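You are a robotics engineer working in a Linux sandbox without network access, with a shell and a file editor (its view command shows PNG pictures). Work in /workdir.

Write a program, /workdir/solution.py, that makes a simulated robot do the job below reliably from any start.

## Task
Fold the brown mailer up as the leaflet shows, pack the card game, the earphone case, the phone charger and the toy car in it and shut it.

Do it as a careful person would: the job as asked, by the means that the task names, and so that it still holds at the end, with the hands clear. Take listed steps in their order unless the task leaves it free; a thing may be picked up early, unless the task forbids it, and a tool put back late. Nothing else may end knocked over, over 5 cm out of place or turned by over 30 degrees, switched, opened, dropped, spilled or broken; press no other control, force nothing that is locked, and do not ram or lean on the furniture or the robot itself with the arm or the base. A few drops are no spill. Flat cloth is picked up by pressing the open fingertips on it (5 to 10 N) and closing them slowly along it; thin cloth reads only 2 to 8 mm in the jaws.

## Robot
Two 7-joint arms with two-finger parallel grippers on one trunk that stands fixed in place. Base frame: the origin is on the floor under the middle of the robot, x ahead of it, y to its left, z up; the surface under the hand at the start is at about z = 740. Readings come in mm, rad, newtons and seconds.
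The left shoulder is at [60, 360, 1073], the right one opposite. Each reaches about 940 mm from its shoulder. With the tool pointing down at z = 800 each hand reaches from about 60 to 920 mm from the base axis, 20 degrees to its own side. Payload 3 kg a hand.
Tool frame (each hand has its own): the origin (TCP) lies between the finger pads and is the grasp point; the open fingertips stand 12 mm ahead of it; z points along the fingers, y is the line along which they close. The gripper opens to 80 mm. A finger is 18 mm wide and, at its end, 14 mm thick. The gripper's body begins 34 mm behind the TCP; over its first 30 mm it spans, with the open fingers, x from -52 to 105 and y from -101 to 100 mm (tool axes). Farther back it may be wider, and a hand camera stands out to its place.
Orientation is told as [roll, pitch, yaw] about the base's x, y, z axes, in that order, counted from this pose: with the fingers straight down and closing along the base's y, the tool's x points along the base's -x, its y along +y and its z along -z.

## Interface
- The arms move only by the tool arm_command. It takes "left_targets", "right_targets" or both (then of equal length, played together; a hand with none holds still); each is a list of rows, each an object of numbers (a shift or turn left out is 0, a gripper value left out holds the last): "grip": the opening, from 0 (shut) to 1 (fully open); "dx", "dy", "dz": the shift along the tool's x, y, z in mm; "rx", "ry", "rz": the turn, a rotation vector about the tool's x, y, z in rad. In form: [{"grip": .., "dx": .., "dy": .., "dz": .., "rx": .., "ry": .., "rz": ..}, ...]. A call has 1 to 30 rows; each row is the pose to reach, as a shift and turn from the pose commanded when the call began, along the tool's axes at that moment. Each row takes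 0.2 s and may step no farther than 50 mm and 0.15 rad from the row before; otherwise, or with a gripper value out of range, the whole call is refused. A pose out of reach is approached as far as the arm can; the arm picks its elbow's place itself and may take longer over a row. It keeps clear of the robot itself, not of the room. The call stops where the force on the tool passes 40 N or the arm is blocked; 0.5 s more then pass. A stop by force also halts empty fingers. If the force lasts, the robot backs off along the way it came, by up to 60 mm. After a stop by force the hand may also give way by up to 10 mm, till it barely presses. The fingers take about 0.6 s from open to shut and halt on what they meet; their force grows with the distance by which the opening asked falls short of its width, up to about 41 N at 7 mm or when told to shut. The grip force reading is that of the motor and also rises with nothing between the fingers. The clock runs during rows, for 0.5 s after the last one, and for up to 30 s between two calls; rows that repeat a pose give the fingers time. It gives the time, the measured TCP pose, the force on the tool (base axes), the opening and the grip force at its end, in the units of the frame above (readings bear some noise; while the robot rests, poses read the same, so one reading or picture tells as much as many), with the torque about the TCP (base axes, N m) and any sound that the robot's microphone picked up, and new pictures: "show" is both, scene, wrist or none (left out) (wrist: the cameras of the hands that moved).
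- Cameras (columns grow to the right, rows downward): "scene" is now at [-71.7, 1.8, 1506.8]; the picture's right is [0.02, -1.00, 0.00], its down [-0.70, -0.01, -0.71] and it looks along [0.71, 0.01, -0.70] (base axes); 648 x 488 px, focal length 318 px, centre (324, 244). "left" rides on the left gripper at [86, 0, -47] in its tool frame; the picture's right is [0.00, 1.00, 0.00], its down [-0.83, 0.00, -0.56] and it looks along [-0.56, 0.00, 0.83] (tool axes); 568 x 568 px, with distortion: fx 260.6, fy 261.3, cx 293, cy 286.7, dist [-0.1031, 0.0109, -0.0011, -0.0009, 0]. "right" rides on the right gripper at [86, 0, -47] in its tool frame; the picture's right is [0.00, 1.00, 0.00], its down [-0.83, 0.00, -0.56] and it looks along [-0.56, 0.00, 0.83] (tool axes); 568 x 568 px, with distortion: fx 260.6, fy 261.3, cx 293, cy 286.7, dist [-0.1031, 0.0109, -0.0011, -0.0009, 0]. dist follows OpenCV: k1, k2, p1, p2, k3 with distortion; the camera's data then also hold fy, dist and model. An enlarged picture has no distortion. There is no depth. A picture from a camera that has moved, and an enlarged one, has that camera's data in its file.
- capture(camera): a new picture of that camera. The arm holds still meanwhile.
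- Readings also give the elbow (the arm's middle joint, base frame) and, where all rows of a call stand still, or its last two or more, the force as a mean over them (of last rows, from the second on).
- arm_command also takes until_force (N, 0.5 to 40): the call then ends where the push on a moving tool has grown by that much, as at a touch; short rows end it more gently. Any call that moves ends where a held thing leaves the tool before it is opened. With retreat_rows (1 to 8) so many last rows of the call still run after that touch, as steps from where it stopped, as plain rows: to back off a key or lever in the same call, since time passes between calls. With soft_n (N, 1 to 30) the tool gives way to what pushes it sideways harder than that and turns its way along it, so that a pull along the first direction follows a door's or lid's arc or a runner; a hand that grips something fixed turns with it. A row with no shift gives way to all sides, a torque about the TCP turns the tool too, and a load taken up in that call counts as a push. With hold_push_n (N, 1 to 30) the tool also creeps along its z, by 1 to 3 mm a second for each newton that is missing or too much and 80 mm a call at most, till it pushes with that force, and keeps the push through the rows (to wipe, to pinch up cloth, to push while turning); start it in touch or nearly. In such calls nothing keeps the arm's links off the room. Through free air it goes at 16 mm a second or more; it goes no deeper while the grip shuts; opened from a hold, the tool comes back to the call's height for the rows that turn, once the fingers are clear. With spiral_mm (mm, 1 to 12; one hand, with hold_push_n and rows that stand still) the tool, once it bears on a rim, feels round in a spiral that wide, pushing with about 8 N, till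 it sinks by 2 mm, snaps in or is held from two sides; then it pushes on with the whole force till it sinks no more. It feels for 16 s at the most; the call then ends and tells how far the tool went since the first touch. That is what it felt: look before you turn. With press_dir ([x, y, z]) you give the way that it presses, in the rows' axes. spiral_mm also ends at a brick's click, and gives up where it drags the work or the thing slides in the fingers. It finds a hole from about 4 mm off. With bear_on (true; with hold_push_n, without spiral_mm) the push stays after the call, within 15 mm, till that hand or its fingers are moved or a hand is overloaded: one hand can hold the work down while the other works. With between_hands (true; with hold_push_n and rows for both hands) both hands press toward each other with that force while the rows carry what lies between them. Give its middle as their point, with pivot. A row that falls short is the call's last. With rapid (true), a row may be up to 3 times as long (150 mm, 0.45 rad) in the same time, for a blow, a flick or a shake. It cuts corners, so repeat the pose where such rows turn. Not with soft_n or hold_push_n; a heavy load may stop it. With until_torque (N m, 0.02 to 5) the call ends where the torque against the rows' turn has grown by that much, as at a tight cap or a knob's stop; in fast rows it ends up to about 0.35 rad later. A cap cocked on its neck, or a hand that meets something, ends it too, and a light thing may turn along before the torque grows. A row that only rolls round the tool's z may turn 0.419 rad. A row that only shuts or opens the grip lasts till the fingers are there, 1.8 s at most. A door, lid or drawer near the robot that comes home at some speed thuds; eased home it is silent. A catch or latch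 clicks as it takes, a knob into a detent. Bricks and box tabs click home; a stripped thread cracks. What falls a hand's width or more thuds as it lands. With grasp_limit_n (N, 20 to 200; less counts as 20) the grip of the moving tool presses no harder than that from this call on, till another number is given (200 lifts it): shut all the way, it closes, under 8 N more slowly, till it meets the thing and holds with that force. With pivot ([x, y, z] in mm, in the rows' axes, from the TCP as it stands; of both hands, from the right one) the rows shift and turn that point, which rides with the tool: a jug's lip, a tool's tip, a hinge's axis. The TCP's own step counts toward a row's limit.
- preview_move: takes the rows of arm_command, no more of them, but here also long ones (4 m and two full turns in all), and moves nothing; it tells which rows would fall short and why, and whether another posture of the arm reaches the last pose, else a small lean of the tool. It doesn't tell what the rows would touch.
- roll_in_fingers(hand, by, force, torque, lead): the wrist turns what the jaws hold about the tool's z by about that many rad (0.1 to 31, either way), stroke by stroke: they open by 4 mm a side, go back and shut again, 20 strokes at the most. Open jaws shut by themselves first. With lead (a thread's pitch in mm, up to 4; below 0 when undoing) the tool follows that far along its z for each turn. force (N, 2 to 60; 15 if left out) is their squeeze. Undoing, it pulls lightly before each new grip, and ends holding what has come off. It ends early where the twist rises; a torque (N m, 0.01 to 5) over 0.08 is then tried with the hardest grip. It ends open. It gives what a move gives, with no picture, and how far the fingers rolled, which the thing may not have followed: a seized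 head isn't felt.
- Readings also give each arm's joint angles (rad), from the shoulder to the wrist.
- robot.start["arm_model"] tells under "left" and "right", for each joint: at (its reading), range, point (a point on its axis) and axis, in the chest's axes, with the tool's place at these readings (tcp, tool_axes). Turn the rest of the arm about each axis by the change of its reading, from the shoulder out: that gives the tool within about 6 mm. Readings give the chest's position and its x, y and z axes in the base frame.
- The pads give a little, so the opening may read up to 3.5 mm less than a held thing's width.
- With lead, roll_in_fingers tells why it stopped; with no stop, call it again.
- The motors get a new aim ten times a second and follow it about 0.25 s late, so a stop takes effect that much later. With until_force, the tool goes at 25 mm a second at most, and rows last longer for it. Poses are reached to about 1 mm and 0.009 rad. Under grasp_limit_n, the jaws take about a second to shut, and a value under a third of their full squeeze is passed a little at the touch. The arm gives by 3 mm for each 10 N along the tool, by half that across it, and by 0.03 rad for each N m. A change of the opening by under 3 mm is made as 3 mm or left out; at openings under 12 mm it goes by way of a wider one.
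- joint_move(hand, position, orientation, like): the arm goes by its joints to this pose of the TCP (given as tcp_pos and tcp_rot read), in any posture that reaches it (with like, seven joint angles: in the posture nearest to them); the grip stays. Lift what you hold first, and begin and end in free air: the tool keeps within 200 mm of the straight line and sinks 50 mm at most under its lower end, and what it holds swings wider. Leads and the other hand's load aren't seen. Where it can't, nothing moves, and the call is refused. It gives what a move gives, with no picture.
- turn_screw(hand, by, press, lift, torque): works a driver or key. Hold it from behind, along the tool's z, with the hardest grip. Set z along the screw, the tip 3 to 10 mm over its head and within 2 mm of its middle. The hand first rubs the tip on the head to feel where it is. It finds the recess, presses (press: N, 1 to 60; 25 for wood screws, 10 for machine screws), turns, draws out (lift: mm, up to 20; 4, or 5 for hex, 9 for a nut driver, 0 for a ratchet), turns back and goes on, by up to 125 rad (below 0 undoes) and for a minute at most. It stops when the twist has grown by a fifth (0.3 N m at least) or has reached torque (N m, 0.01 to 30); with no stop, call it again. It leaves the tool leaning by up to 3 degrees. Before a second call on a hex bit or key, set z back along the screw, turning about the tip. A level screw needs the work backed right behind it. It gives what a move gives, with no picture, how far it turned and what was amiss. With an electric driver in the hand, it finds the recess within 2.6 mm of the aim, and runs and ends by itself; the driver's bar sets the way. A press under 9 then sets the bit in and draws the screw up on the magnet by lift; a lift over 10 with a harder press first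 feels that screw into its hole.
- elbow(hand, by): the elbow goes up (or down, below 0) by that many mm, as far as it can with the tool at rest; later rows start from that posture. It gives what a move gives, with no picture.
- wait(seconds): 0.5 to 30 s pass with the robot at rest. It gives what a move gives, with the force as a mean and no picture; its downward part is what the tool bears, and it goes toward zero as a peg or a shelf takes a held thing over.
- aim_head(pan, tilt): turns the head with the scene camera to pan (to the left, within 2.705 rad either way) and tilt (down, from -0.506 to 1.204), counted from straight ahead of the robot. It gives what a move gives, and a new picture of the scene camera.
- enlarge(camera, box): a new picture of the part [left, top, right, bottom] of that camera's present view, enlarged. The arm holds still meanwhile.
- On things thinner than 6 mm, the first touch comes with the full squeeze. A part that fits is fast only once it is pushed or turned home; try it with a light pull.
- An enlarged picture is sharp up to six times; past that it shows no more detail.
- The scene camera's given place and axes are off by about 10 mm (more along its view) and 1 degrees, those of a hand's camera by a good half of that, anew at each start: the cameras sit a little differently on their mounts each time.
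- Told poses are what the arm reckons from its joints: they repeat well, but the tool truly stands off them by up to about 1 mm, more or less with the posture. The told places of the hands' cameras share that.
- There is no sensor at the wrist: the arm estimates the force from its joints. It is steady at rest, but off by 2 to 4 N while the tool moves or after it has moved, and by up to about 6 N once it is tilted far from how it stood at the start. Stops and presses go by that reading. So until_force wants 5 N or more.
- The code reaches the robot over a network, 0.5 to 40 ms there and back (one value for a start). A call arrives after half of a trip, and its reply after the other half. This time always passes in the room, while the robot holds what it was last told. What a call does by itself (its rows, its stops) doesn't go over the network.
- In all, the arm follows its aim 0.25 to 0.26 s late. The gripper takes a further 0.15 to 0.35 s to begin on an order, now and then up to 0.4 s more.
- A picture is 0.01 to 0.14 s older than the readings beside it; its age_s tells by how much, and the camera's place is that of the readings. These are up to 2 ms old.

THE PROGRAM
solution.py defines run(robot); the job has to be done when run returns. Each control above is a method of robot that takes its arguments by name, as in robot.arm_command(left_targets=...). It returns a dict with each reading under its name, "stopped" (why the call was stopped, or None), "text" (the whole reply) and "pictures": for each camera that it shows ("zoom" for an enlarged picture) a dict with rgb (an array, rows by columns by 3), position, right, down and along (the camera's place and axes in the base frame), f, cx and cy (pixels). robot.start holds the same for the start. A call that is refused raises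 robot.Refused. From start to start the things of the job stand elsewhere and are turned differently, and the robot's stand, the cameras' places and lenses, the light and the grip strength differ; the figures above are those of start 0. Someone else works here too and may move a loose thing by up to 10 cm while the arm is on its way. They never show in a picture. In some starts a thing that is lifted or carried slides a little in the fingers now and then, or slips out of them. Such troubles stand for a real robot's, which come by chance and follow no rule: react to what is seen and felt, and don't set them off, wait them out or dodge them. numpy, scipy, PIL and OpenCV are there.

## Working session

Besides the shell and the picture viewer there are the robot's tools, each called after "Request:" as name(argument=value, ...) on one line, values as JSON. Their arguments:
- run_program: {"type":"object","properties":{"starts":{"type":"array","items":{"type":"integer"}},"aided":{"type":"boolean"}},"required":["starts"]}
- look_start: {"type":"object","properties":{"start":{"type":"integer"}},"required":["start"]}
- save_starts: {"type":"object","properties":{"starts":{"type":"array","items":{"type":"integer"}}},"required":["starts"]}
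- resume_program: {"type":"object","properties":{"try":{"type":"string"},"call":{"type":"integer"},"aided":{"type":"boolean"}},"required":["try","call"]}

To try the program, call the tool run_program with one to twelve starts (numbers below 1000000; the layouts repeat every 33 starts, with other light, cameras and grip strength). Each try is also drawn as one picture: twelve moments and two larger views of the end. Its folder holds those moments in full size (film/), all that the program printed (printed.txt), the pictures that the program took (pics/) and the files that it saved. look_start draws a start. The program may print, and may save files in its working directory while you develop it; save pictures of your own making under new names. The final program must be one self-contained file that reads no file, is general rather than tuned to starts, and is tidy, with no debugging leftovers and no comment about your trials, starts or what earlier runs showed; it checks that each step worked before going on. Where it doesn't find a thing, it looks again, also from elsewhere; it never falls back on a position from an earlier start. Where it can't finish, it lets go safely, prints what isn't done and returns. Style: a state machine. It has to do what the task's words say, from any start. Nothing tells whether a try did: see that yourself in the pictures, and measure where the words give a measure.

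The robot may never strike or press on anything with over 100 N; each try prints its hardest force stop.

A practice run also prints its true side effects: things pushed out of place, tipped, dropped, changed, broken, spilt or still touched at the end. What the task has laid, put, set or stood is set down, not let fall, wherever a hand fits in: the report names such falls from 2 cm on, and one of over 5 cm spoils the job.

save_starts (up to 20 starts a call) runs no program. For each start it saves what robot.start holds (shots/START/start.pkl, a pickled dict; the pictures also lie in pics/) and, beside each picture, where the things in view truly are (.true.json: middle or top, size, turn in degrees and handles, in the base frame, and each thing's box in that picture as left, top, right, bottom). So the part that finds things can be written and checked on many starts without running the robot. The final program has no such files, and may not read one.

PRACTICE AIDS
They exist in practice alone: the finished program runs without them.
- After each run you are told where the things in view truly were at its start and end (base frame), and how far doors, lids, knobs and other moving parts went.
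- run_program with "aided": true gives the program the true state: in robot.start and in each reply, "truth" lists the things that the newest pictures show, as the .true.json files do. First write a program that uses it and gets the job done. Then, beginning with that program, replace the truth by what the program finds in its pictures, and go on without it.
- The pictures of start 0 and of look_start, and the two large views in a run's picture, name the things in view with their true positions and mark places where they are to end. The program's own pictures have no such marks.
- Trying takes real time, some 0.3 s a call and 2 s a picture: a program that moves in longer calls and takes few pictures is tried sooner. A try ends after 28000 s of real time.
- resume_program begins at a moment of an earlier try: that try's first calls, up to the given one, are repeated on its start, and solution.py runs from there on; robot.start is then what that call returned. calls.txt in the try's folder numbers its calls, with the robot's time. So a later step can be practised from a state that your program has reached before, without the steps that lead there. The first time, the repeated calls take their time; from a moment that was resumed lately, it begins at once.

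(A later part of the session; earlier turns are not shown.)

View /workdir/runs/045_start39/film.png

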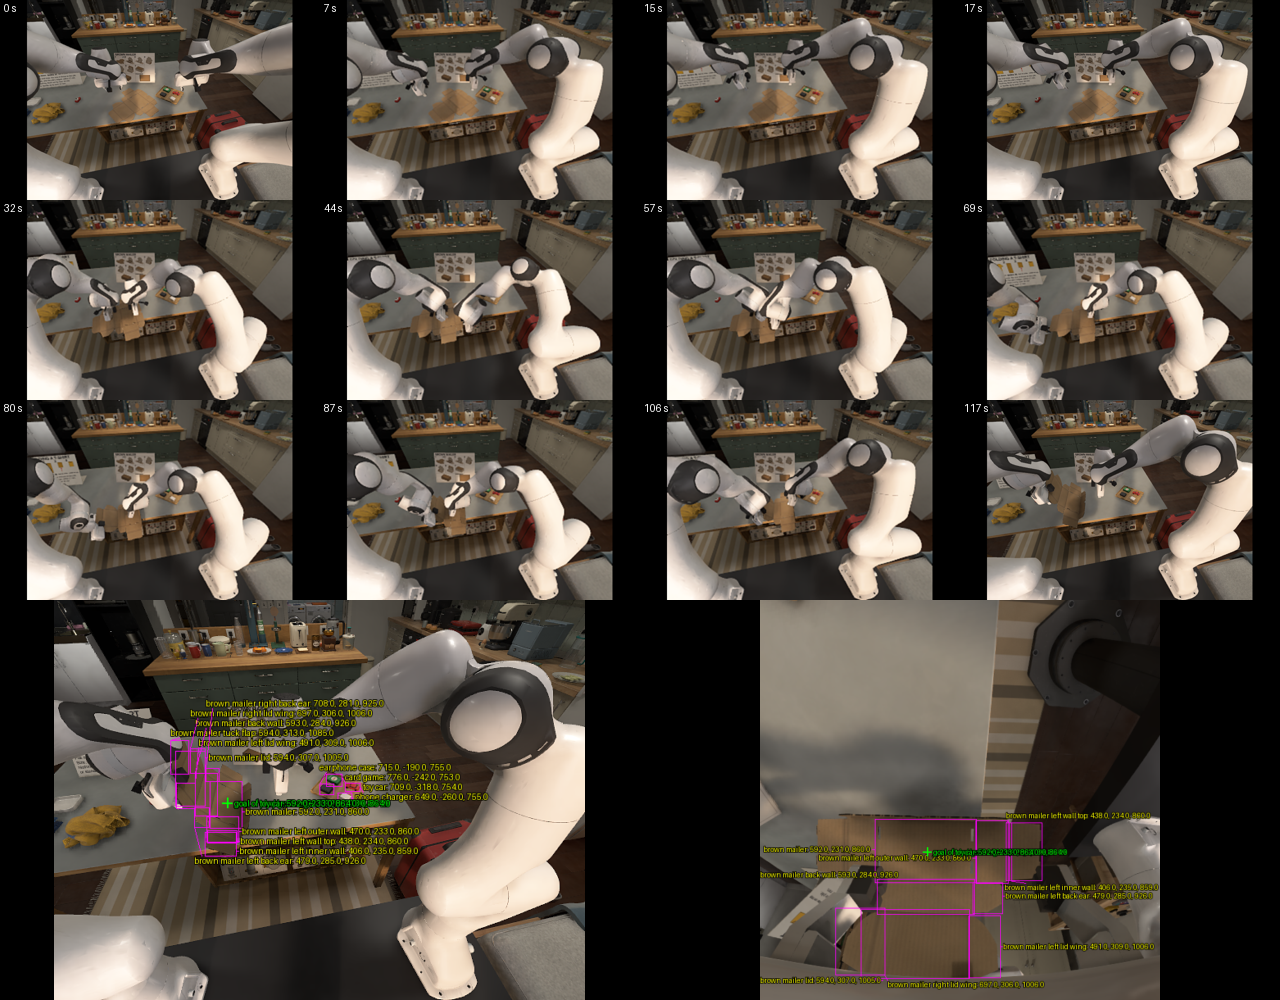

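```bash
cd /workdir; wc -l src/*.py; ls runs | tail -30
```

```text
  157 src/a_geometry.py
  250 src/b_vision.py
  173 src/c_arms.py
  449 src/d_moves.py
  139 src/e_plan.py
  520 src/f_job.py
  121 src/z_dev.py
 1809 total
042_start11
042_start12
042_start13
042_start14
042_start16
042_start3
042_start4
042_start5
042_start6
042_start7
043_start15
043_start17
043_start18
043_start19
043_start34
043_start35
043_start40
043_start41
043_start42
043_start43
043_start49
043_start7
044_start0
044_start3
045_start36
045_start37
045_start39
045_start40
045_start42
045_start7
```

```bash
cd /workdir; cat src/c_arms.py; cat src/d_moves.py
```

```text
# ---------------------------------------------------------------- poses

Pose = namedtuple("Pose", "position axes gap")
POINTING_DOWN = np.diag([-1.0, 1.0, -1.0])
TIP, CAMERA_EDGE, FAR_EDGE = (0, 0, 12), (9, 0, 12), (-9, 0, 12)


def tool(yaw=0.0, lean_x=0.0, lean_y=0.0):
    """Tool axes. At yaw 0 the camera is toward -x and the jaws close along y; the hand leans toward +x and +y."""
    return turn(-lean_y, lean_x) @ turn(z=yaw) @ POINTING_DOWN


def pose(at, axes, gap=None, point=TIP):
    """The pose that brings a point of the tool to a place."""
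    return Pose(vec(*at) - axes @ vec(*point), axes, gap)


def sided(side, at, yaw, out=0.0, back=0.0, gap=None, point=TIP):
    """A pose as given for the right side, mirrored for the left."""
    axes = tool(90 + side * (yaw - 90), side * out, back)
    return pose(vec(*at) * (side, 1, 1), axes, gap, vec(*point) * (1, side, 1))


def shifted(p, x=0.0, y=0.0, z=0.0):
    return p._replace(position=p.position + (x, y, z))


def drawn_back(p, distance):
    return shifted(p, *-distance * p.axes[:, 2])


def swung(p, centre, x=0.0, y=0.0, z=0.0):
    rotation = turn(x, y, z)
    return Pose(rotation @ (p.position - centre) + centre, rotation @ p.axes, p.gap)


def opened(p, gap):
    return p._replace(gap=gap)


def from_frame(p, place):
    """A pose in a thing's frame as one in the base frame."""
    return shifted(swung(p, np.zeros(3), z=place[2]), place[0], place[1], TABLE_Z)


def to_frame(p, place):
    return swung(shifted(p, -place[0], -place[1], -TABLE_Z), np.zeros(3), z=-place[2])


def rotation_between(a, b):
    return Rotation.from_matrix(a.axes.T @ b.axes).as_rotvec()


# ---------------------------------------------------------------- the arms

class Arms:
    """Moves the hands along poses that are given in the frame at self.place."""

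    ROW_TURN, CALL_ROWS, CALL_TURN = 0.13, 30, 2.9

    def __init__(self, robot):
        self.robot, self.reading = robot, robot.start
        self.place = vec(0, 0, 0)
        self.aim = {side: self.measured(side) for side in HAND}
        self.clicks = 0

    def measured(self, side):
        axes = Rotation.from_euler("xyz", self.reading[f"{HAND[side]}_tcp_rot"]).as_matrix() @ POINTING_DOWN
        return Pose(vec(*self.reading[f"{HAND[side]}_tcp_pos"]), axes, None)

    def here(self, side, gap=None):
        return opened(to_frame(self.aim[side], self.place), gap)

    def follow(self, poses, route, step):
        """Takes the frame along a route of places, with hands that ride in it, as far as they get."""
        ways = {side: [to_frame(from_frame(p, place), self.place) for place in route] for side, p in poses.items()}
        self.place = route[-max(self.move(ways, step, may_stop=True), 1)]

    def gap(self, side):
        return self.reading[f"{HAND[side]}_finger_gap"]

    def holds(self, side):
        return self.reading[f"{HAND[side]}_grasp_force"] > 12

    def wait(self, seconds):
        self.reading = self.robot.wait(seconds=seconds)

    def is_twisted(self, side):
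        _, shoulder, upper_arm, _, forearm, *_ = self.reading[f"{HAND[side]}_joint angles"]
        return shoulder < -0.3 or not -0.35 < upper_arm < 1.3 or abs(forearm) > 1

    def untwist(self, side, target):
        """Goes to a pose in the base frame by the joints, so that the elbow is up and the wrist is not flipped."""
        x, y = target.position[:2] - SHOULDER[side][:2]
        bearing = float(side * np.arctan2(y, x))
        self.reading = self.robot.joint_move(
            hand=HAND[side], position=target.position.tolist(), like=[bearing - 0.3, 0.3, 0.3, 2.1, 0, 1, bearing - 1.6],
            orientation=Rotation.from_matrix(target.axes @ POINTING_DOWN).as_euler("xyz").tolist())
        self.aim[side] = self.measured(side)

    def move(self, ways, step=40.0, may_stop=False, **options):
        """Plays a list of poses for each hand named, in rows of at most `step` mm (one number, or one for each pose).

        Where a stop is allowed for, by may_stop or until_force, it returns how many poses were not reached.
        After another stop by force it takes up both hands' ways again, more slowly.
        """
        length = max(map(len, ways.values()))
        ways = {side: [from_frame(p, self.place) for p in way + way[-1:] * (length - len(way))]
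                for side, way in ways.items()}
        steps, before, jolts = np.resize(step, length), dict(self.aim), 0
        while len(steps):
            rows, reached = self.rows(ways, steps)
            stopped, done = self.send(rows, options)
            ways = {side: way[reached[done]:] for side, way in ways.items()}
            steps = steps[reached[done]:]
            if stopped and (may_stop or "until_force" in options):
                return max(len(steps), 1)
            if stopped == "fell short":
                raise FellShort("a hand did not reach its pose")
            if stopped and "left the tool" not in stopped:
                jolts += 1
                if jolts > 2:
                    raise StepFailed(f"a hand keeps being {stopped}")
                ways = {side: ways.get(side, [before[side]] * len(steps)) for side in HAND}
                steps = np.minimum(steps / 2, 8)
        return 0

    def rows(self, ways, steps):
        """The rows of the next call, and how many poses of the ways are reached after each number of rows."""
        rows, reached, last = [], [0], dict(self.aim)
        for number, step in enumerate(steps):
            legs = {side: (way[number].position - last[side].position, rotation_between(last[side], way[number]))
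                    for side, way in ways.items()}
            count = int(np.ceil(max(max(np.linalg.norm(shift) / step, np.linalg.norm(spin) / self.ROW_TURN, 1)
                                    for shift, spin in legs.values()) - 1e-6))
            for part in np.arange(1, count + 1) / count:
                row = {side: Pose(last[side].position + part * shift, last[side].axes @ turn(*np.degrees(part * spin)),
                                  ways[side][number].gap) for side, (shift, spin) in legs.items()}
                if len(rows) == self.CALL_ROWS or any(
                        np.linalg.norm(rotation_between(self.aim[side], row[side])) > self.CALL_TURN for side in row):
                    return rows, reached
                rows.append(row)
                reached.append(number + (part == 1))
            last = rows[-1]
        return rows, reached

    def send(self, rows, options):
        """One call. Returns why it stopped, if it did, and how many of its rows are done."""
        targets = {}
        for side in rows[0]:
            begin, listed = self.aim[side], []
            for row in rows:
                numbers = np.r_[begin.axes.T @ (row[side].position - begin.position), rotation_between(begin, row[side])]
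                listed.append(dict(zip(("dx", "dy", "dz", "rx", "ry", "rz"), map(float, numbers))))
                if row[side].gap is not None:
                    listed[-1]["grip"] = float(np.clip(row[side].gap / 80, 0, 1))
            targets[f"{HAND[side]}_targets"] = listed
        self.reading = self.robot.arm_command(**targets, **options)
        lines = self.reading["text"].splitlines()
        self.clicks += sum(line.count("click") for line in lines if line.startswith("heard"))
        stopped = self.reading["stopped"] and next((line for line in lines if line.startswith("stopped")), "stopped")
        overloaded = "passed its limit" in (stopped or "")
        for side in HAND:
            wanted, found = rows[-1].get(side, self.aim[side]), self.measured(side)
            miss = max(np.linalg.norm(found.position - wanted.position), 150 * np.linalg.norm(rotation_between(found, wanted)))
            unloaded = np.linalg.norm(self.reading[f"{HAND[side]}_wrist_force"]) < 5
            astray = miss > (3 if unloaded else 22)
            self.aim[side] = found if astray or overloaded or (stopped and side in rows[-1]) else wanted
            stopped = stopped or ("fell short" if astray and miss > 15 else None)
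        at_row = re.search(r"stopped in row (\d+)", stopped or "")
        return stopped, int(at_row.group(1)) - 1 if at_row else len(rows)


# ---------------------------------------------------------------- sliding the flat blank

def drag_tip(side, yaw, lean, aside=100):
    """Shut fingers that bear on the blank with one corner. Both hands are abreast when the blank has the yaw given."""
    across = turn(z=-yaw)
    axes = across @ tool(180 - 90 * side, lean)
    return pose(vec(15, 30, 0.3) + across @ vec(0, -aside * side, 0), axes, 0, (0, 14 * np.sign(-axes[2, 1]), 12))


def drag_blank(arms, tips, route):
    arms.move({side: [shifted(tip, z=z) for z in (70, 9, 0)] for side, tip in tips.items()}, step=(45, 30, 5))
    arms.follow(tips, route, step=14)
    arms.move({side: [shifted(arms.here(side), z=z) for z in (12, 70)] for side in tips}, step=(10, 40))


# ---------------------------------------------------------------- front and back wall
# A crease springs back by about half, so every flap is bent well past the angle at which it is to stay.
# These two folds are made with the blank's left part over the table's edge, where a finger gets under it.

def front_push(angle):
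    """Shut fingers under the front wall's edge, and from 60 degrees on against its outer face."""
    c, s = cos_sin(angle)
    lean = np.interp(angle, (100, 170), (30, 28))
    axes = tool(90, np.interp(angle, (40, 80), (-8, 0)), -lean)
    if angle <= 60:
        return pose((-70, -48.5 - 58 * c - 1.5 * s, -12.4 + 58 * s - 1.5 * c), axes, 0, FAR_EDGE)
    r = np.interp(angle, (60, 120, 180), (42, 46, 47))
    rise = max(0, 18 * cos_sin(angle + lean - 180)[1])
    return pose((-70, -56.5 - r * c - 1.5 * s, 1.5 + r * s - 1.5 * c + rise), axes, 0, FAR_EDGE)


def fold_front(arms, most=147):
    def hold(z):
        return pose((30, 7, z), tool(270, 0, 26), 50, CAMERA_EDGE)

    def finger(y, z):
        return pose((-70, y, z), tool(90, -8, -30), 0, FAR_EDGE)

    arms.move({LEFT: [hold(90), hold(45), hold(9), hold(5), hold(-5)],
               RIGHT: [finger(-130, 100), finger(-128, 55), finger(-126, 10), finger(-122, -8), finger(-112, -21)]},
              step=(40, 40, 20, 10, 6))
    angles = (0, 10, 20, 30, 40, 50, 60, 75, 90, 105, 120, 135, most)
    arms.move({RIGHT: [finger(-106.5, -21)] + [front_push(angle) for angle in angles]}, step=12)
    arms.wait(6)
    arms.move({RIGHT: [front_push(angle) for angle in (140, 120, 100, 80)] + [finger(-110, 75)]}, step=20)
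    arms.move({LEFT: [hold(20), shifted(hold(80), y=90)], RIGHT: [finger(-112, 85), finger(-150, 130)]}, step=(10, 40))


def back_finger(y, z, lean, x=-62):
    return pose((x, y, z), tool(270, np.interp(x, (-60, -30), (-9, 0)), lean), 0, FAR_EDGE)


def back_push(angle, x=-62, lean=None):
    """Shut fingers under the back wall's top crease, and from 40 degrees on against its outer face."""
    c, s = cos_sin(angle)
    lean = lean or np.interp(angle, (0, 20, 45, 90), (45, 55, 62, 55))
    if angle <= 40:
        return back_finger(49.5 + 58 * c + 1.5 * s, -5.5 + 58 * s - 1.5 * c, lean, x)
    r = np.interp(angle, (40, 90, 150), (47, 45, 47))
    return back_finger(56.5 + r * c + 1.5 * s, 1.5 + r * s - 1.5 * c, lean, x)


def fold_back(arms, most=162):
    """The left hand lifts the lid by its far end, slides down it to the back wall and pushes that over."""
    def hold(y, z, lean=24):
        return pose((45, y, z), tool(90, 0, -lean), 50, CAMERA_EDGE)

    arms.move({RIGHT: [hold(-40, 95), hold(5, 80), hold(-5, 30), hold(-18, 9), hold(-18, 5), hold(-18, -6)],
               LEFT: [back_finger(y, z, 30) for y, z in ((270, 120), (290, 75), (290, 45), (289, 10), (285, -8), (275, -21))]},
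              step=(40, 40, 40, 20, 10, 6))
    arms.move({LEFT: [back_finger(*row) for row in (
        (268, -21, 30), (266, 5, 30), (260, 45, 30), (244, 88, 40), (220, 125, 52), (185, 150, 60),
        (155, 110, 60), (132, 60, 58), (120, 20, 52), (116, -5, 48))]}, step=[25] * 8 + [15, 10])
    arms.move({LEFT: [back_finger(107, -5, 48)] + [back_push(angle) for angle in (10, 20, 30, 40, 52, 65, 80)]}, step=14)
    arms.move({LEFT: [back_push(*row) for row in ((92, -60, 49), (105, -50, 42), (118, -30, 39), (128, -6, 38), (136, -8, 37))],
               RIGHT: [hold(-18, -6, lean) for lean in (25, 26, 27, 28, 29)]}, step=12)
    arms.move({LEFT: [back_push(angle, -8, 36) for angle in (138, 141, 144, 146)],
               RIGHT: [hold(*row) for row in ((-16, 10, 29), (-10, 30, 30), (-8, 55, 32), (-4, 80, 35), (0, 88, 36),
                                              (-50, 80, 36), (-120, 80, 36), (-190, 110, 25))]},
              step=(14, 14, 14, 14, 14, 40, 40, 40))
    arms.move({LEFT: [back_push(angle, -8, lean) for angle, lean in ((148, 31), (153, 26), (158, 22), (most, 18))]}, step=1)
    arms.wait(10)
    arms.move({LEFT: [back_push(angle, -8, lean) for angle, lean in ((155, 22), (140, 30), (120, 37), (100, 38), (80, 38))]
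               + [back_finger(115, 40, 38, -8), back_finger(215, 70, 38, -8)]}, step=25)


# ---------------------------------------------------------------- holding and carrying the box

Grip = namedtuple("Grip", "side x lean opening")


def on_front_wall(grip, angle=90.0, above=0.0, gap=0):
    """Jaws astride the front wall, x from its middle, with the hand leaning out to its own side."""
    c, s = cos_sin(angle)
    x, r = grip.x + above * np.tan(np.radians(grip.lean)), 41 + above
    return sided(grip.side, (x, -56.5 - r * c, 1.5 + r * s), 180, grip.lean, angle - 90, gap)


def take_box(arms, grip, angle=90.0):
    way = [on_front_wall(grip, angle, above, grip.opening) for above in (90, 40, 0)]
    way += [on_front_wall(grip, angle)] * 3 + [on_front_wall(grip)]
    arms.move({grip.side: way}, step=(45, 40, 20, 10, 10, 10, 10))


def leave_box(arms, grip):
    wide = arms.here(grip.side, min(grip.opening, 30))
    arms.move({grip.side: [wide, wide, wide, drawn_back(wide, 65)]}, step=25)


def carry_box(arms, grip, route):
    """Takes the held box along a route of places, just off the table."""
    arms.follow({grip.side: shifted(arms.here(grip.side, 0), z=4)}, route, step=[12] + [30] * (len(route) - 1))
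    arms.move({grip.side: [shifted(arms.here(grip.side, 0), z=-4)]})


# ---------------------------------------------------------------- ears and side walls

def front_ear_push(side, angle, clear=0.0):
    c, s = cos_sin(angle)
    r, d = np.interp(angle, (0, 40, 150), (44, 39, 38)), np.interp(angle, (0, 90, 165), (14, 13, 12)) + clear
    yaw, out = (np.interp(angle, (0, 120), values) for values in ((150, 138), (20, 8)))
    return sided(side, (90 + r * c + d * s, -56.5 + r * s - d * c, 32), yaw, out, 0, 0)


def back_ear_push(side, angle, clear=0.0):
    c, s = cos_sin(angle)
    d, r, z, yaw, out, back = (np.interp(angle, (15, 60, 140), values) for values in (
        (19, 14, 10), (44, 39, 38), (28, 33, 34), (180, 152, 110), (34, 26, 7), (-22, -12, -13)))
< truncated lines 303-320 >
... 34, -22, 0) for at in ((180, 75, 50), (170, y + 3, 32), (x, y, 28))]}, step=30)
    arms.move({side: [back_ear_push(side, angle) for angle in (-20, 0, 20, 40, 60, 80, 100, 120, 140, 155, 170, 180)]}, step=14)
    arms.move({side: [shifted(back_ear_push(side, 165, 2), z=45)] + [ear_pinch(side, 25, 88, 44)] * 2
               + [ear_pinch(side, 36, 40, gap) for gap in (44, 0, 0, 0, 0)]}, step=25)


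def draw_back_wall_in(arms, side):
    arms.move({side: [swung(ear_pinch(side, 36, 40, 0), vec(0, 56.5, 1.5), x=angle) for angle in (6, 12, 16, 20)]}, until_force=12)


def leave_ear(arms, side):
    wide = arms.here(side, 30)
    arms.move({side: [wide, wide, wide, shifted(wide, z=70)]}, step=25)


def on_inner_wall(wall, folds, r):
    """The point (x, z) of the inner wall's outer face, r from its crease, given the wall's and the two top folds' angles."""
    return (vec(93.3, 1.5) + 58 * cos_sin(wall) + 7 * cos_sin(wall + folds / 2)
            + r * cos_sin(wall + folds) + 1.5 * cos_sin(wall + folds - 90))


def side_finger(side, at, lean, gap, corner):
    """The inner finger at a point (x, z): its pad for corner 0, its back for corner 14."""
    return sided(side, (at[0], -5, at[1]), 90, lean, -7, gap, (0, gap / 2 + corner, 12))


def roll_side(arms, side):
    """The holding hand tips the box so that a finger gets under the side's end. That finger rolls it up and over."""
    grip = arms.here(-side, 0)

    def tipped(angle):
        return swung(grip, vec(-93 * side, 0, 0), y=-angle * side)

    def finger(*at):
        return side_finger(side, at, 22, 0, 14)

    arms.move({side: [finger(232, 90), finger(232, 40), finger(228, 22), finger(219, 15), finger(207, 15)],
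               -side: [grip, tipped(6.5)]}, step=(40, 40, 12, 12, 12))
    way = [finger(207, 22)] + [finger(*on_inner_wall(*angles, 57) - (5, 9)) for angles in ((16, 13), (24, 20))]
    way += [side_finger(side, on_inner_wall(wall, folds, r), lean, gap, corner) for wall, folds, r, lean, gap, corner in (
        (34, 28, 47, 25, 10, 14), (45, 36, 47, 25, 25, 14), (58, 48, 47, 25, 40, 14), (70, 60, 47, 25, 55, 14),
        (82, 72, 46, 25, 62, 12), (90, 85, 45, 25, 62, 6), (90, 100, 44, 22, 60, 0))]
    arms.move({side: way, -side: [tipped(5), grip]}, step=12)
    way = []
    for folds, lean in ((115, 14), (130, 5), (145, -4), (158, -10)):
        at = on_inner_wall(90, folds, 42)
        way.append(side_finger(side, at, lean, (98.5 - at[0]) / cos_sin(lean)[0] + 1, 0))
    way += [sided(side, (x, -5, 25), 90, lean, -7, gap) for x, lean, gap in (
        (88, -7, 19), (89, -4, 14), (90.5, -1, 9), (90.5, 0, 4), (90.5, 0, 4), (90.5, 0, 4))]
    arms.move({side: way}, step=[8] * 4 + [3] * 6)


def latch_side(arms, side, reach=115):
    """The inner finger pushes the inner wall out and down till its tabs meet their slots."""
    def jaws(x, z):
        return sided(side, (x, -28, z), 90, 0, 0, 30)

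    arms.move({side: [arms.here(side, 30), jaws(92, 27), jaws(reach, 27), jaws(reach, 20), jaws(reach, 10), jaws(reach, 10),
                      jaws(95, 12), jaws(89.8, 27)]}, step=(10, 20, 5, 3, 3, 3, 6, 10))


def leave_side(arms, side):
    arms.move({side: [sided(side, (89.8, -20, 100), 90, 0, 0, 30)]})


# ---------------------------------------------------------------- packing

# An item's x is where it belongs in the box. Its place and floor tell where it lies, or is to lie, its
# score how surely it was seen there, and its lean how the hand stands over it.
Item = namedtuple("Item", "name looks_like length width height bevel grip_depth x place floor score lean",
                  defaults=[None, 0, 0, (0, 0)])
ITEMS = (Item("card game", is_green, 68, 45, 17, 0, 10, -34),
         Item("earphone case", blackness, 58, 44, 20, 4.5, 12, 33),
         Item("phone charger", whiteness, 46, 36, 20, 2.5, 15, 33),
         Item("toy car", is_red, 70, 30, 19, 4, 15, -34))


def on_item(item, above=0.0, slack=10):
    """Jaws astride the item, in its own frame."""
    at = (0, 0, item.floor + item.height - item.grip_depth)
    return drawn_back(pose(at, tool(0, *item.lean), item.width + slack), above)


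def pick_item(arms, side, item):
    grip = on_item(item)
    for slack in (10, 34):
        arms.move({side: [on_item(item, 45, slack)] * 2}, step=14)
        arms.move({side: [opened(grip, None)]}, step=8, until_force=9)
        short = arms.here(side).position[2] - grip.position[2]
        if short < item.grip_depth - 2:
            break
    else:
        raise StepFailed(f"a finger came down on the {item.name} or its neighbour")
    if short > 2:
        arms.move({side: [arms.here(side, item.width + 2)] * 2})
        arms.move({side: [opened(grip, None)]}, step=8, until_force=9)
    arms.move({side: [arms.here(side, 0)]}, grasp_limit_n=25)
    carry_item(arms, side, item, [shifted(arms.here(side), z=z) for z in (15, 35)], (8, 20))


def carry_item(arms, side, item, way, step):
    stopped = arms.gap(side) > 12 and arms.move({side: way}, step, may_stop=True)
    if arms.gap(side) <= 12:
        raise StepFailed(f"the {item.name} is not between the fingers")
    if stopped:
        arms.move({side: way[-stopped:]}, 8)


def slide_item(arms, side, item, axes, shift):
    """Presses the lowest edge of the shut fingers on the item's top and slides it, in its own frame."""
    edge = np.clip(-100 * axes[2, :2], -1, 1) * (9, 14)
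    top = pose((*4 * shift / np.linalg.norm(shift), item.floor + item.height), axes, 0, (*edge, 12))
    arms.move({side: [shifted(drawn_back(top, 100), z=120), drawn_back(top, 100), drawn_back(top, 30)]}, step=(45, 40, 14))
    arms.move({side: [drawn_back(top, -3)]}, step=5, until_force=6)
    touch = arms.here(side, 0)
    arms.move({side: [touch] + [shifted(touch, *shift)] * 2}, step=4, hold_push_n=5)
    arms.move({side: [drawn_back(arms.here(side), distance) for distance in (10, 100)]}, step=(8, 30))


def resting_height(packed, x, half_width):
    """Packed holds the span in x and the top of all that lies in the box."""
    return max([3.0] + [top for left, right, top in packed if left < x + half_width and x - half_width < right])


def with_free_place(item, packed):
    """The item with the place where it comes to lie low, as near to its usual one as may be."""
    options = [item._replace(x=x, floor=resting_height(packed, x, item.width / 2 + 2)) for x in range(-40, 41)]
    return min(options, key=lambda option: option.floor + abs(option.x - item.x) / 5)


def in_box(item, above):
    """The held item over its place. For the lower layer the hand leans so that it clears the side wall."""
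    lean = -6 * np.sign(item.x) if item.floor < 10 and abs(item.x) > 20 else 0
    return pose((item.x, 2, item.floor + item.height / 2 + above), tool(90, lean, item.lean[0]), None,
                (0, 0, 12 - item.grip_depth + item.height / 2))


def round_the_lid(far, first, last, lean=0.0):
    """The way from a point beside the box to its open top, in front of the lid and its wing, between two heights."""
    x, y = far[:2]
    points = [(x, y)]
    if y > -10:
        points += [(240, y)] * bool(x < 240) + [(max(0.8 * x, 240), -10)]
    points += [(min(x, 200), min(0.5 * y, -10))]
    return [pose((*point, z), tool(90, 0, lean)) for point, z in zip(points, np.linspace(first, last, len(points)))]


def put_item(arms, side, item):
    """Sets the held item down in the box. Tells whether it stayed between the fingers until then."""
    start = arms.here(side).position
    way = round_the_lid(start, start[2] + 10, 82 + item.height - item.grip_depth, item.lean[0])
    carry_item(arms, side, item, way + [in_box(item, 84 - item.floor)], 35)
    arms.move({side: [in_box(item, -2)]}, step=5, until_force=7)
    if arms.here(side).position[2] - in_box(item, 0).position[2] > 30:
        raise StepFailed(f"the {item.name} met something above its place")
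    held, wide = arms.gap(side) > 12, arms.here(side, arms.gap(side) + 9)
    arms.move({side: [wide, wide, wide, drawn_back(wide, 25), in_box(item, 110 - item.floor)]}, step=(10, 10, 10, 12, 30))
    return held


# ---------------------------------------------------------------- wings, tuck flap and lid
# The lid's slope is 0 when it is shut and 90 when it stands upright.

LID_HINGE = vec(0, 56.5, 59.4)


def rising(slope):
    c, s = cos_sin(slope)
    return vec(0, -c, s)


def with_lid(p, slope):
    """A pose that is given for the upright lid, taken along to another slope."""
    return swung(p, LID_HINGE, x=90 - slope)


def wing_fork(side, angle, slope, gap, r=31, up=70):
    astride = sided(side, LID_HINGE + (82 + r, 0, up), 180, 25, 0, gap)
    return with_lid(swung(astride, LID_HINGE + (82 * side, 0, 0), z=-side * angle), slope)


def on_wing(angle, r):
    """The point of a wing's outer face r from its crease: its x, and how far in front of the lid."""
    c, s = cos_sin(angle)
    return vec(82 + r * c + 1.5 * s, r * s - 1.5 * c)


def wing_jaws(side, x, ahead, gap, slope, up=70):
    """Jaws across the lid's side edge, told by the front pad's upper corner."""
    out = np.interp(x, (84, 130), (69, 45))
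    return with_lid(sided(side, LID_HINGE + (x, -ahead, up), 180, out, 0, gap, (-9, gap / 2, 12)), slope)


def wing_push(side, angle, slope, clear=0.0):
    """Shut fingers against the wing's free edge, and past the square against its outer face."""
    x, ahead = on_wing(angle, 49) - (0, 3) if angle <= 90 else on_wing(angle, 32) + (0, 14)
    return wing_jaws(side, x + clear, ahead, 0, slope)


def wing_grasp(side, angle, slope, clear=0.0):
    """The front finger's tip on the wing's outer face, while the rear finger comes up behind the lid."""
    x, ahead = on_wing(angle, 38) - (0, 14) if angle <= 90 else on_wing(angle, np.interp(angle, (90, 150), (24, 33)))
    return wing_jaws(side, x + clear, ahead, ahead + np.interp(angle, (105, 135), (20, 2)), slope)


def wing_clamp(side, slope, up=70):
    return opened(wing_jaws(side, 52, 4.5, 6, slope, up), 0)


def fork_wings(arms, slope):
    """Both hands take the flat wings loosely between their jaws and twist them forward."""
    def both(make, rows, step):
        arms.move({side: [make(side, *row) for row in rows] for side in HAND}, step=step)

    both(sided, [((200, 50, 190), 180, 25, 10, 50)], 45)
    both(wing_fork, [(0, slope, 50, 85, 85), (0, slope, 50)], (40, 25))
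    both(wing_fork, [(angle, slope, 6) for angle in (0, 0, 0, 0, 7, 14, 21, 28, 35, 42, 49, 55)], 40)
    both(wing_fork, [(42, slope - 3, 6), (30, slope - 3, 20), (22, slope - 3, 36), (15, slope - 3, 36, 80, 75)], 20)


def swing_wings(arms, contact, wings, most, slope):
    """The hands come in from the sides and take each wing from its present angle to the one given."""
    arms.move({side: [contact(side, angle, slope, clear) for clear in (55, 55, 55, 30, 12)]
               + [contact(side, between, slope) for between in np.linspace(angle, most, 13)]
               for side, angle in wings.items()}, step=[45] * 3 + [20, 12] + [8] * 13)


def push_wings(arms, wings, slope):
    swing_wings(arms, wing_push, wings, 112, slope)
    arms.wait(2)
    arms.move({side: [wing_push(side, angle, slope, clear) for angle, clear in ((100, 0), (85, 0), (70, 0), (55, 2), (55, 45))]
               for side in wings}, step=[10] * 4 + [25])


def clamp_wings(arms, wings, slope):
    """Folds the wings flat on the lid between the jaws."""
    swing_wings(arms, wing_grasp, wings, 162, slope)
    arms.move({side: [wing_clamp(side, slope)] * 4 for side in wings})


def leave_wings(arms, sides, slope):
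    rows = (52, 12, 20), (55, 24, 36), (60, 40, 52), (62, 56, 68), (62, 56, 68), (105, 56, 68)
    arms.move({side: [wing_jaws(side, *row, slope) for row in rows] + [wing_jaws(side, 145, 50, 62, slope, 85)]
               for side in sides}, step=(6, 6, 8, 8, 8, 20, 30))


def across_lid(lean, out=24):
    return turn(x=-lean) @ tool(180, out)


def on_tuck(angle, slope, r):
    return LID_HINGE + 110 * rising(slope) + r * rising(slope - angle) + 1.5 * rising(slope - angle + 90)


def tuck_push(angle, slope, lean, r, corner):
    """The front finger on the tuck flap: its pad for corner 0, its back for corner 14."""
    return pose(on_tuck(angle, slope, r), across_lid(lean), 38, (9, 19 + corner, 12))


def straddle(angle, slope, lean):
    """Jaws over the lid's front crease, with one fingertip on the tuck flap and one on the lid."""
    normal = rising(slope + 90)
    rear = on_tuck(angle, slope, 0) - LID_HINGE + 38 * rising(180 + lean)
    return tuck_push(angle, slope, lean, (1.5 - rear @ normal) / (rising(slope - angle) @ normal), 0)


def lid_push(slope, r, lean, gap, above=0.0):
    return pose(LID_HINGE + r * rising(slope) + (1.5 + above) * rising(slope + 90), across_lid(lean), gap, (9, -gap / 2, 12))


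def backstop(y, z):
    """Open fingers behind the back wall."""
    return pose((0, y, z), turn(y=-15) @ tool(270, 0, 28), 70, FAR_EDGE)


def fold_tuck(arms, slope):
    """Both hands stand the lid upright. The right one then bends the tuck flap over, while the left one holds the lid."""
    arms.move({side: [wing_clamp(side, between, 68.5) for between in np.linspace(slope, 90, 5)] for side in HAND}, step=5)
    arms.wait(3)
    leave_wings(arms, [RIGHT], 90)
    first = tuck_push(0, 90, 5, 43, 14)
    arms.move({RIGHT: [pose((140, 80, 215), across_lid(5, 40), 38), pose((80, 105, 235), across_lid(5), 38),
                       shifted(first, y=14, z=22), shifted(first, y=10)]}, step=(40, 40, 30, 15))
    way = [tuck_push(angle, 90, *row) for angle, *row in (
        (0, 5, 43, 14), (15, 7, 43, 14), (30, 9, 44, 14), (45, 11, 45, 14), (60, 13, 46, 14), (76, 15, 47, 14), (95, 17, 37, 0))]
    arms.move({RIGHT: way + [straddle(108, 90, 18), straddle(112, 90, 18)]}, step=7)
    leave_wings(arms, [LEFT], 90)


def lower_lid(arms):
    """The right hand takes the lid down and leads the tuck flap in; the left one keeps the box from sliding."""
    arms.move({RIGHT: [straddle(112, *row) for row in ((82, 13), (74, 7), (66, 1), (58, -6), (50, -13), (44, -19))]}, step=8)
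    arms.move({LEFT: [pose((-170, 110, 150), tool(350, -25, 15), 70), pose((-130, 105, 100), tool(300, -18, 20), 70),
                      shifted(backstop(80, 50), x=-25), backstop(72, 39), backstop(58, 39)]}, step=(40, 40, 40, 25, 8))
    way = [straddle(*row) for row in ((116, 40, -22), (120, 35, -24), (122, 30, -24), (121, 26, -24), (117, 22, -24))]
    way += [lid_push(slope, r, -24, gap) for slope, r, gap in ((20, 73, 46), (17, 72, 56), (13, 71, 64), (8, 70, 64))]
    arms.move({RIGHT: way + [lid_push(0, 69, -20, 64), lid_push(0, 69, -20, 64, -5)]}, step=[5] * 10 + [3])
    arms.move({RIGHT: [lid_push(0, 69, -20, 64, above) for above in (10, 90)],
               LEFT: [backstop(70, 48), shifted(backstop(85, 110), x=-70)]}, step=(8, 30))


def press_lid(arms):
    arms.move({RIGHT: [lid_push(0, 80, -20, 64, above) for above in (110, 45, 10, -4, -4, 10, 90)]}, step=(45, 30, 8, 3, 3, 8, 30))
```

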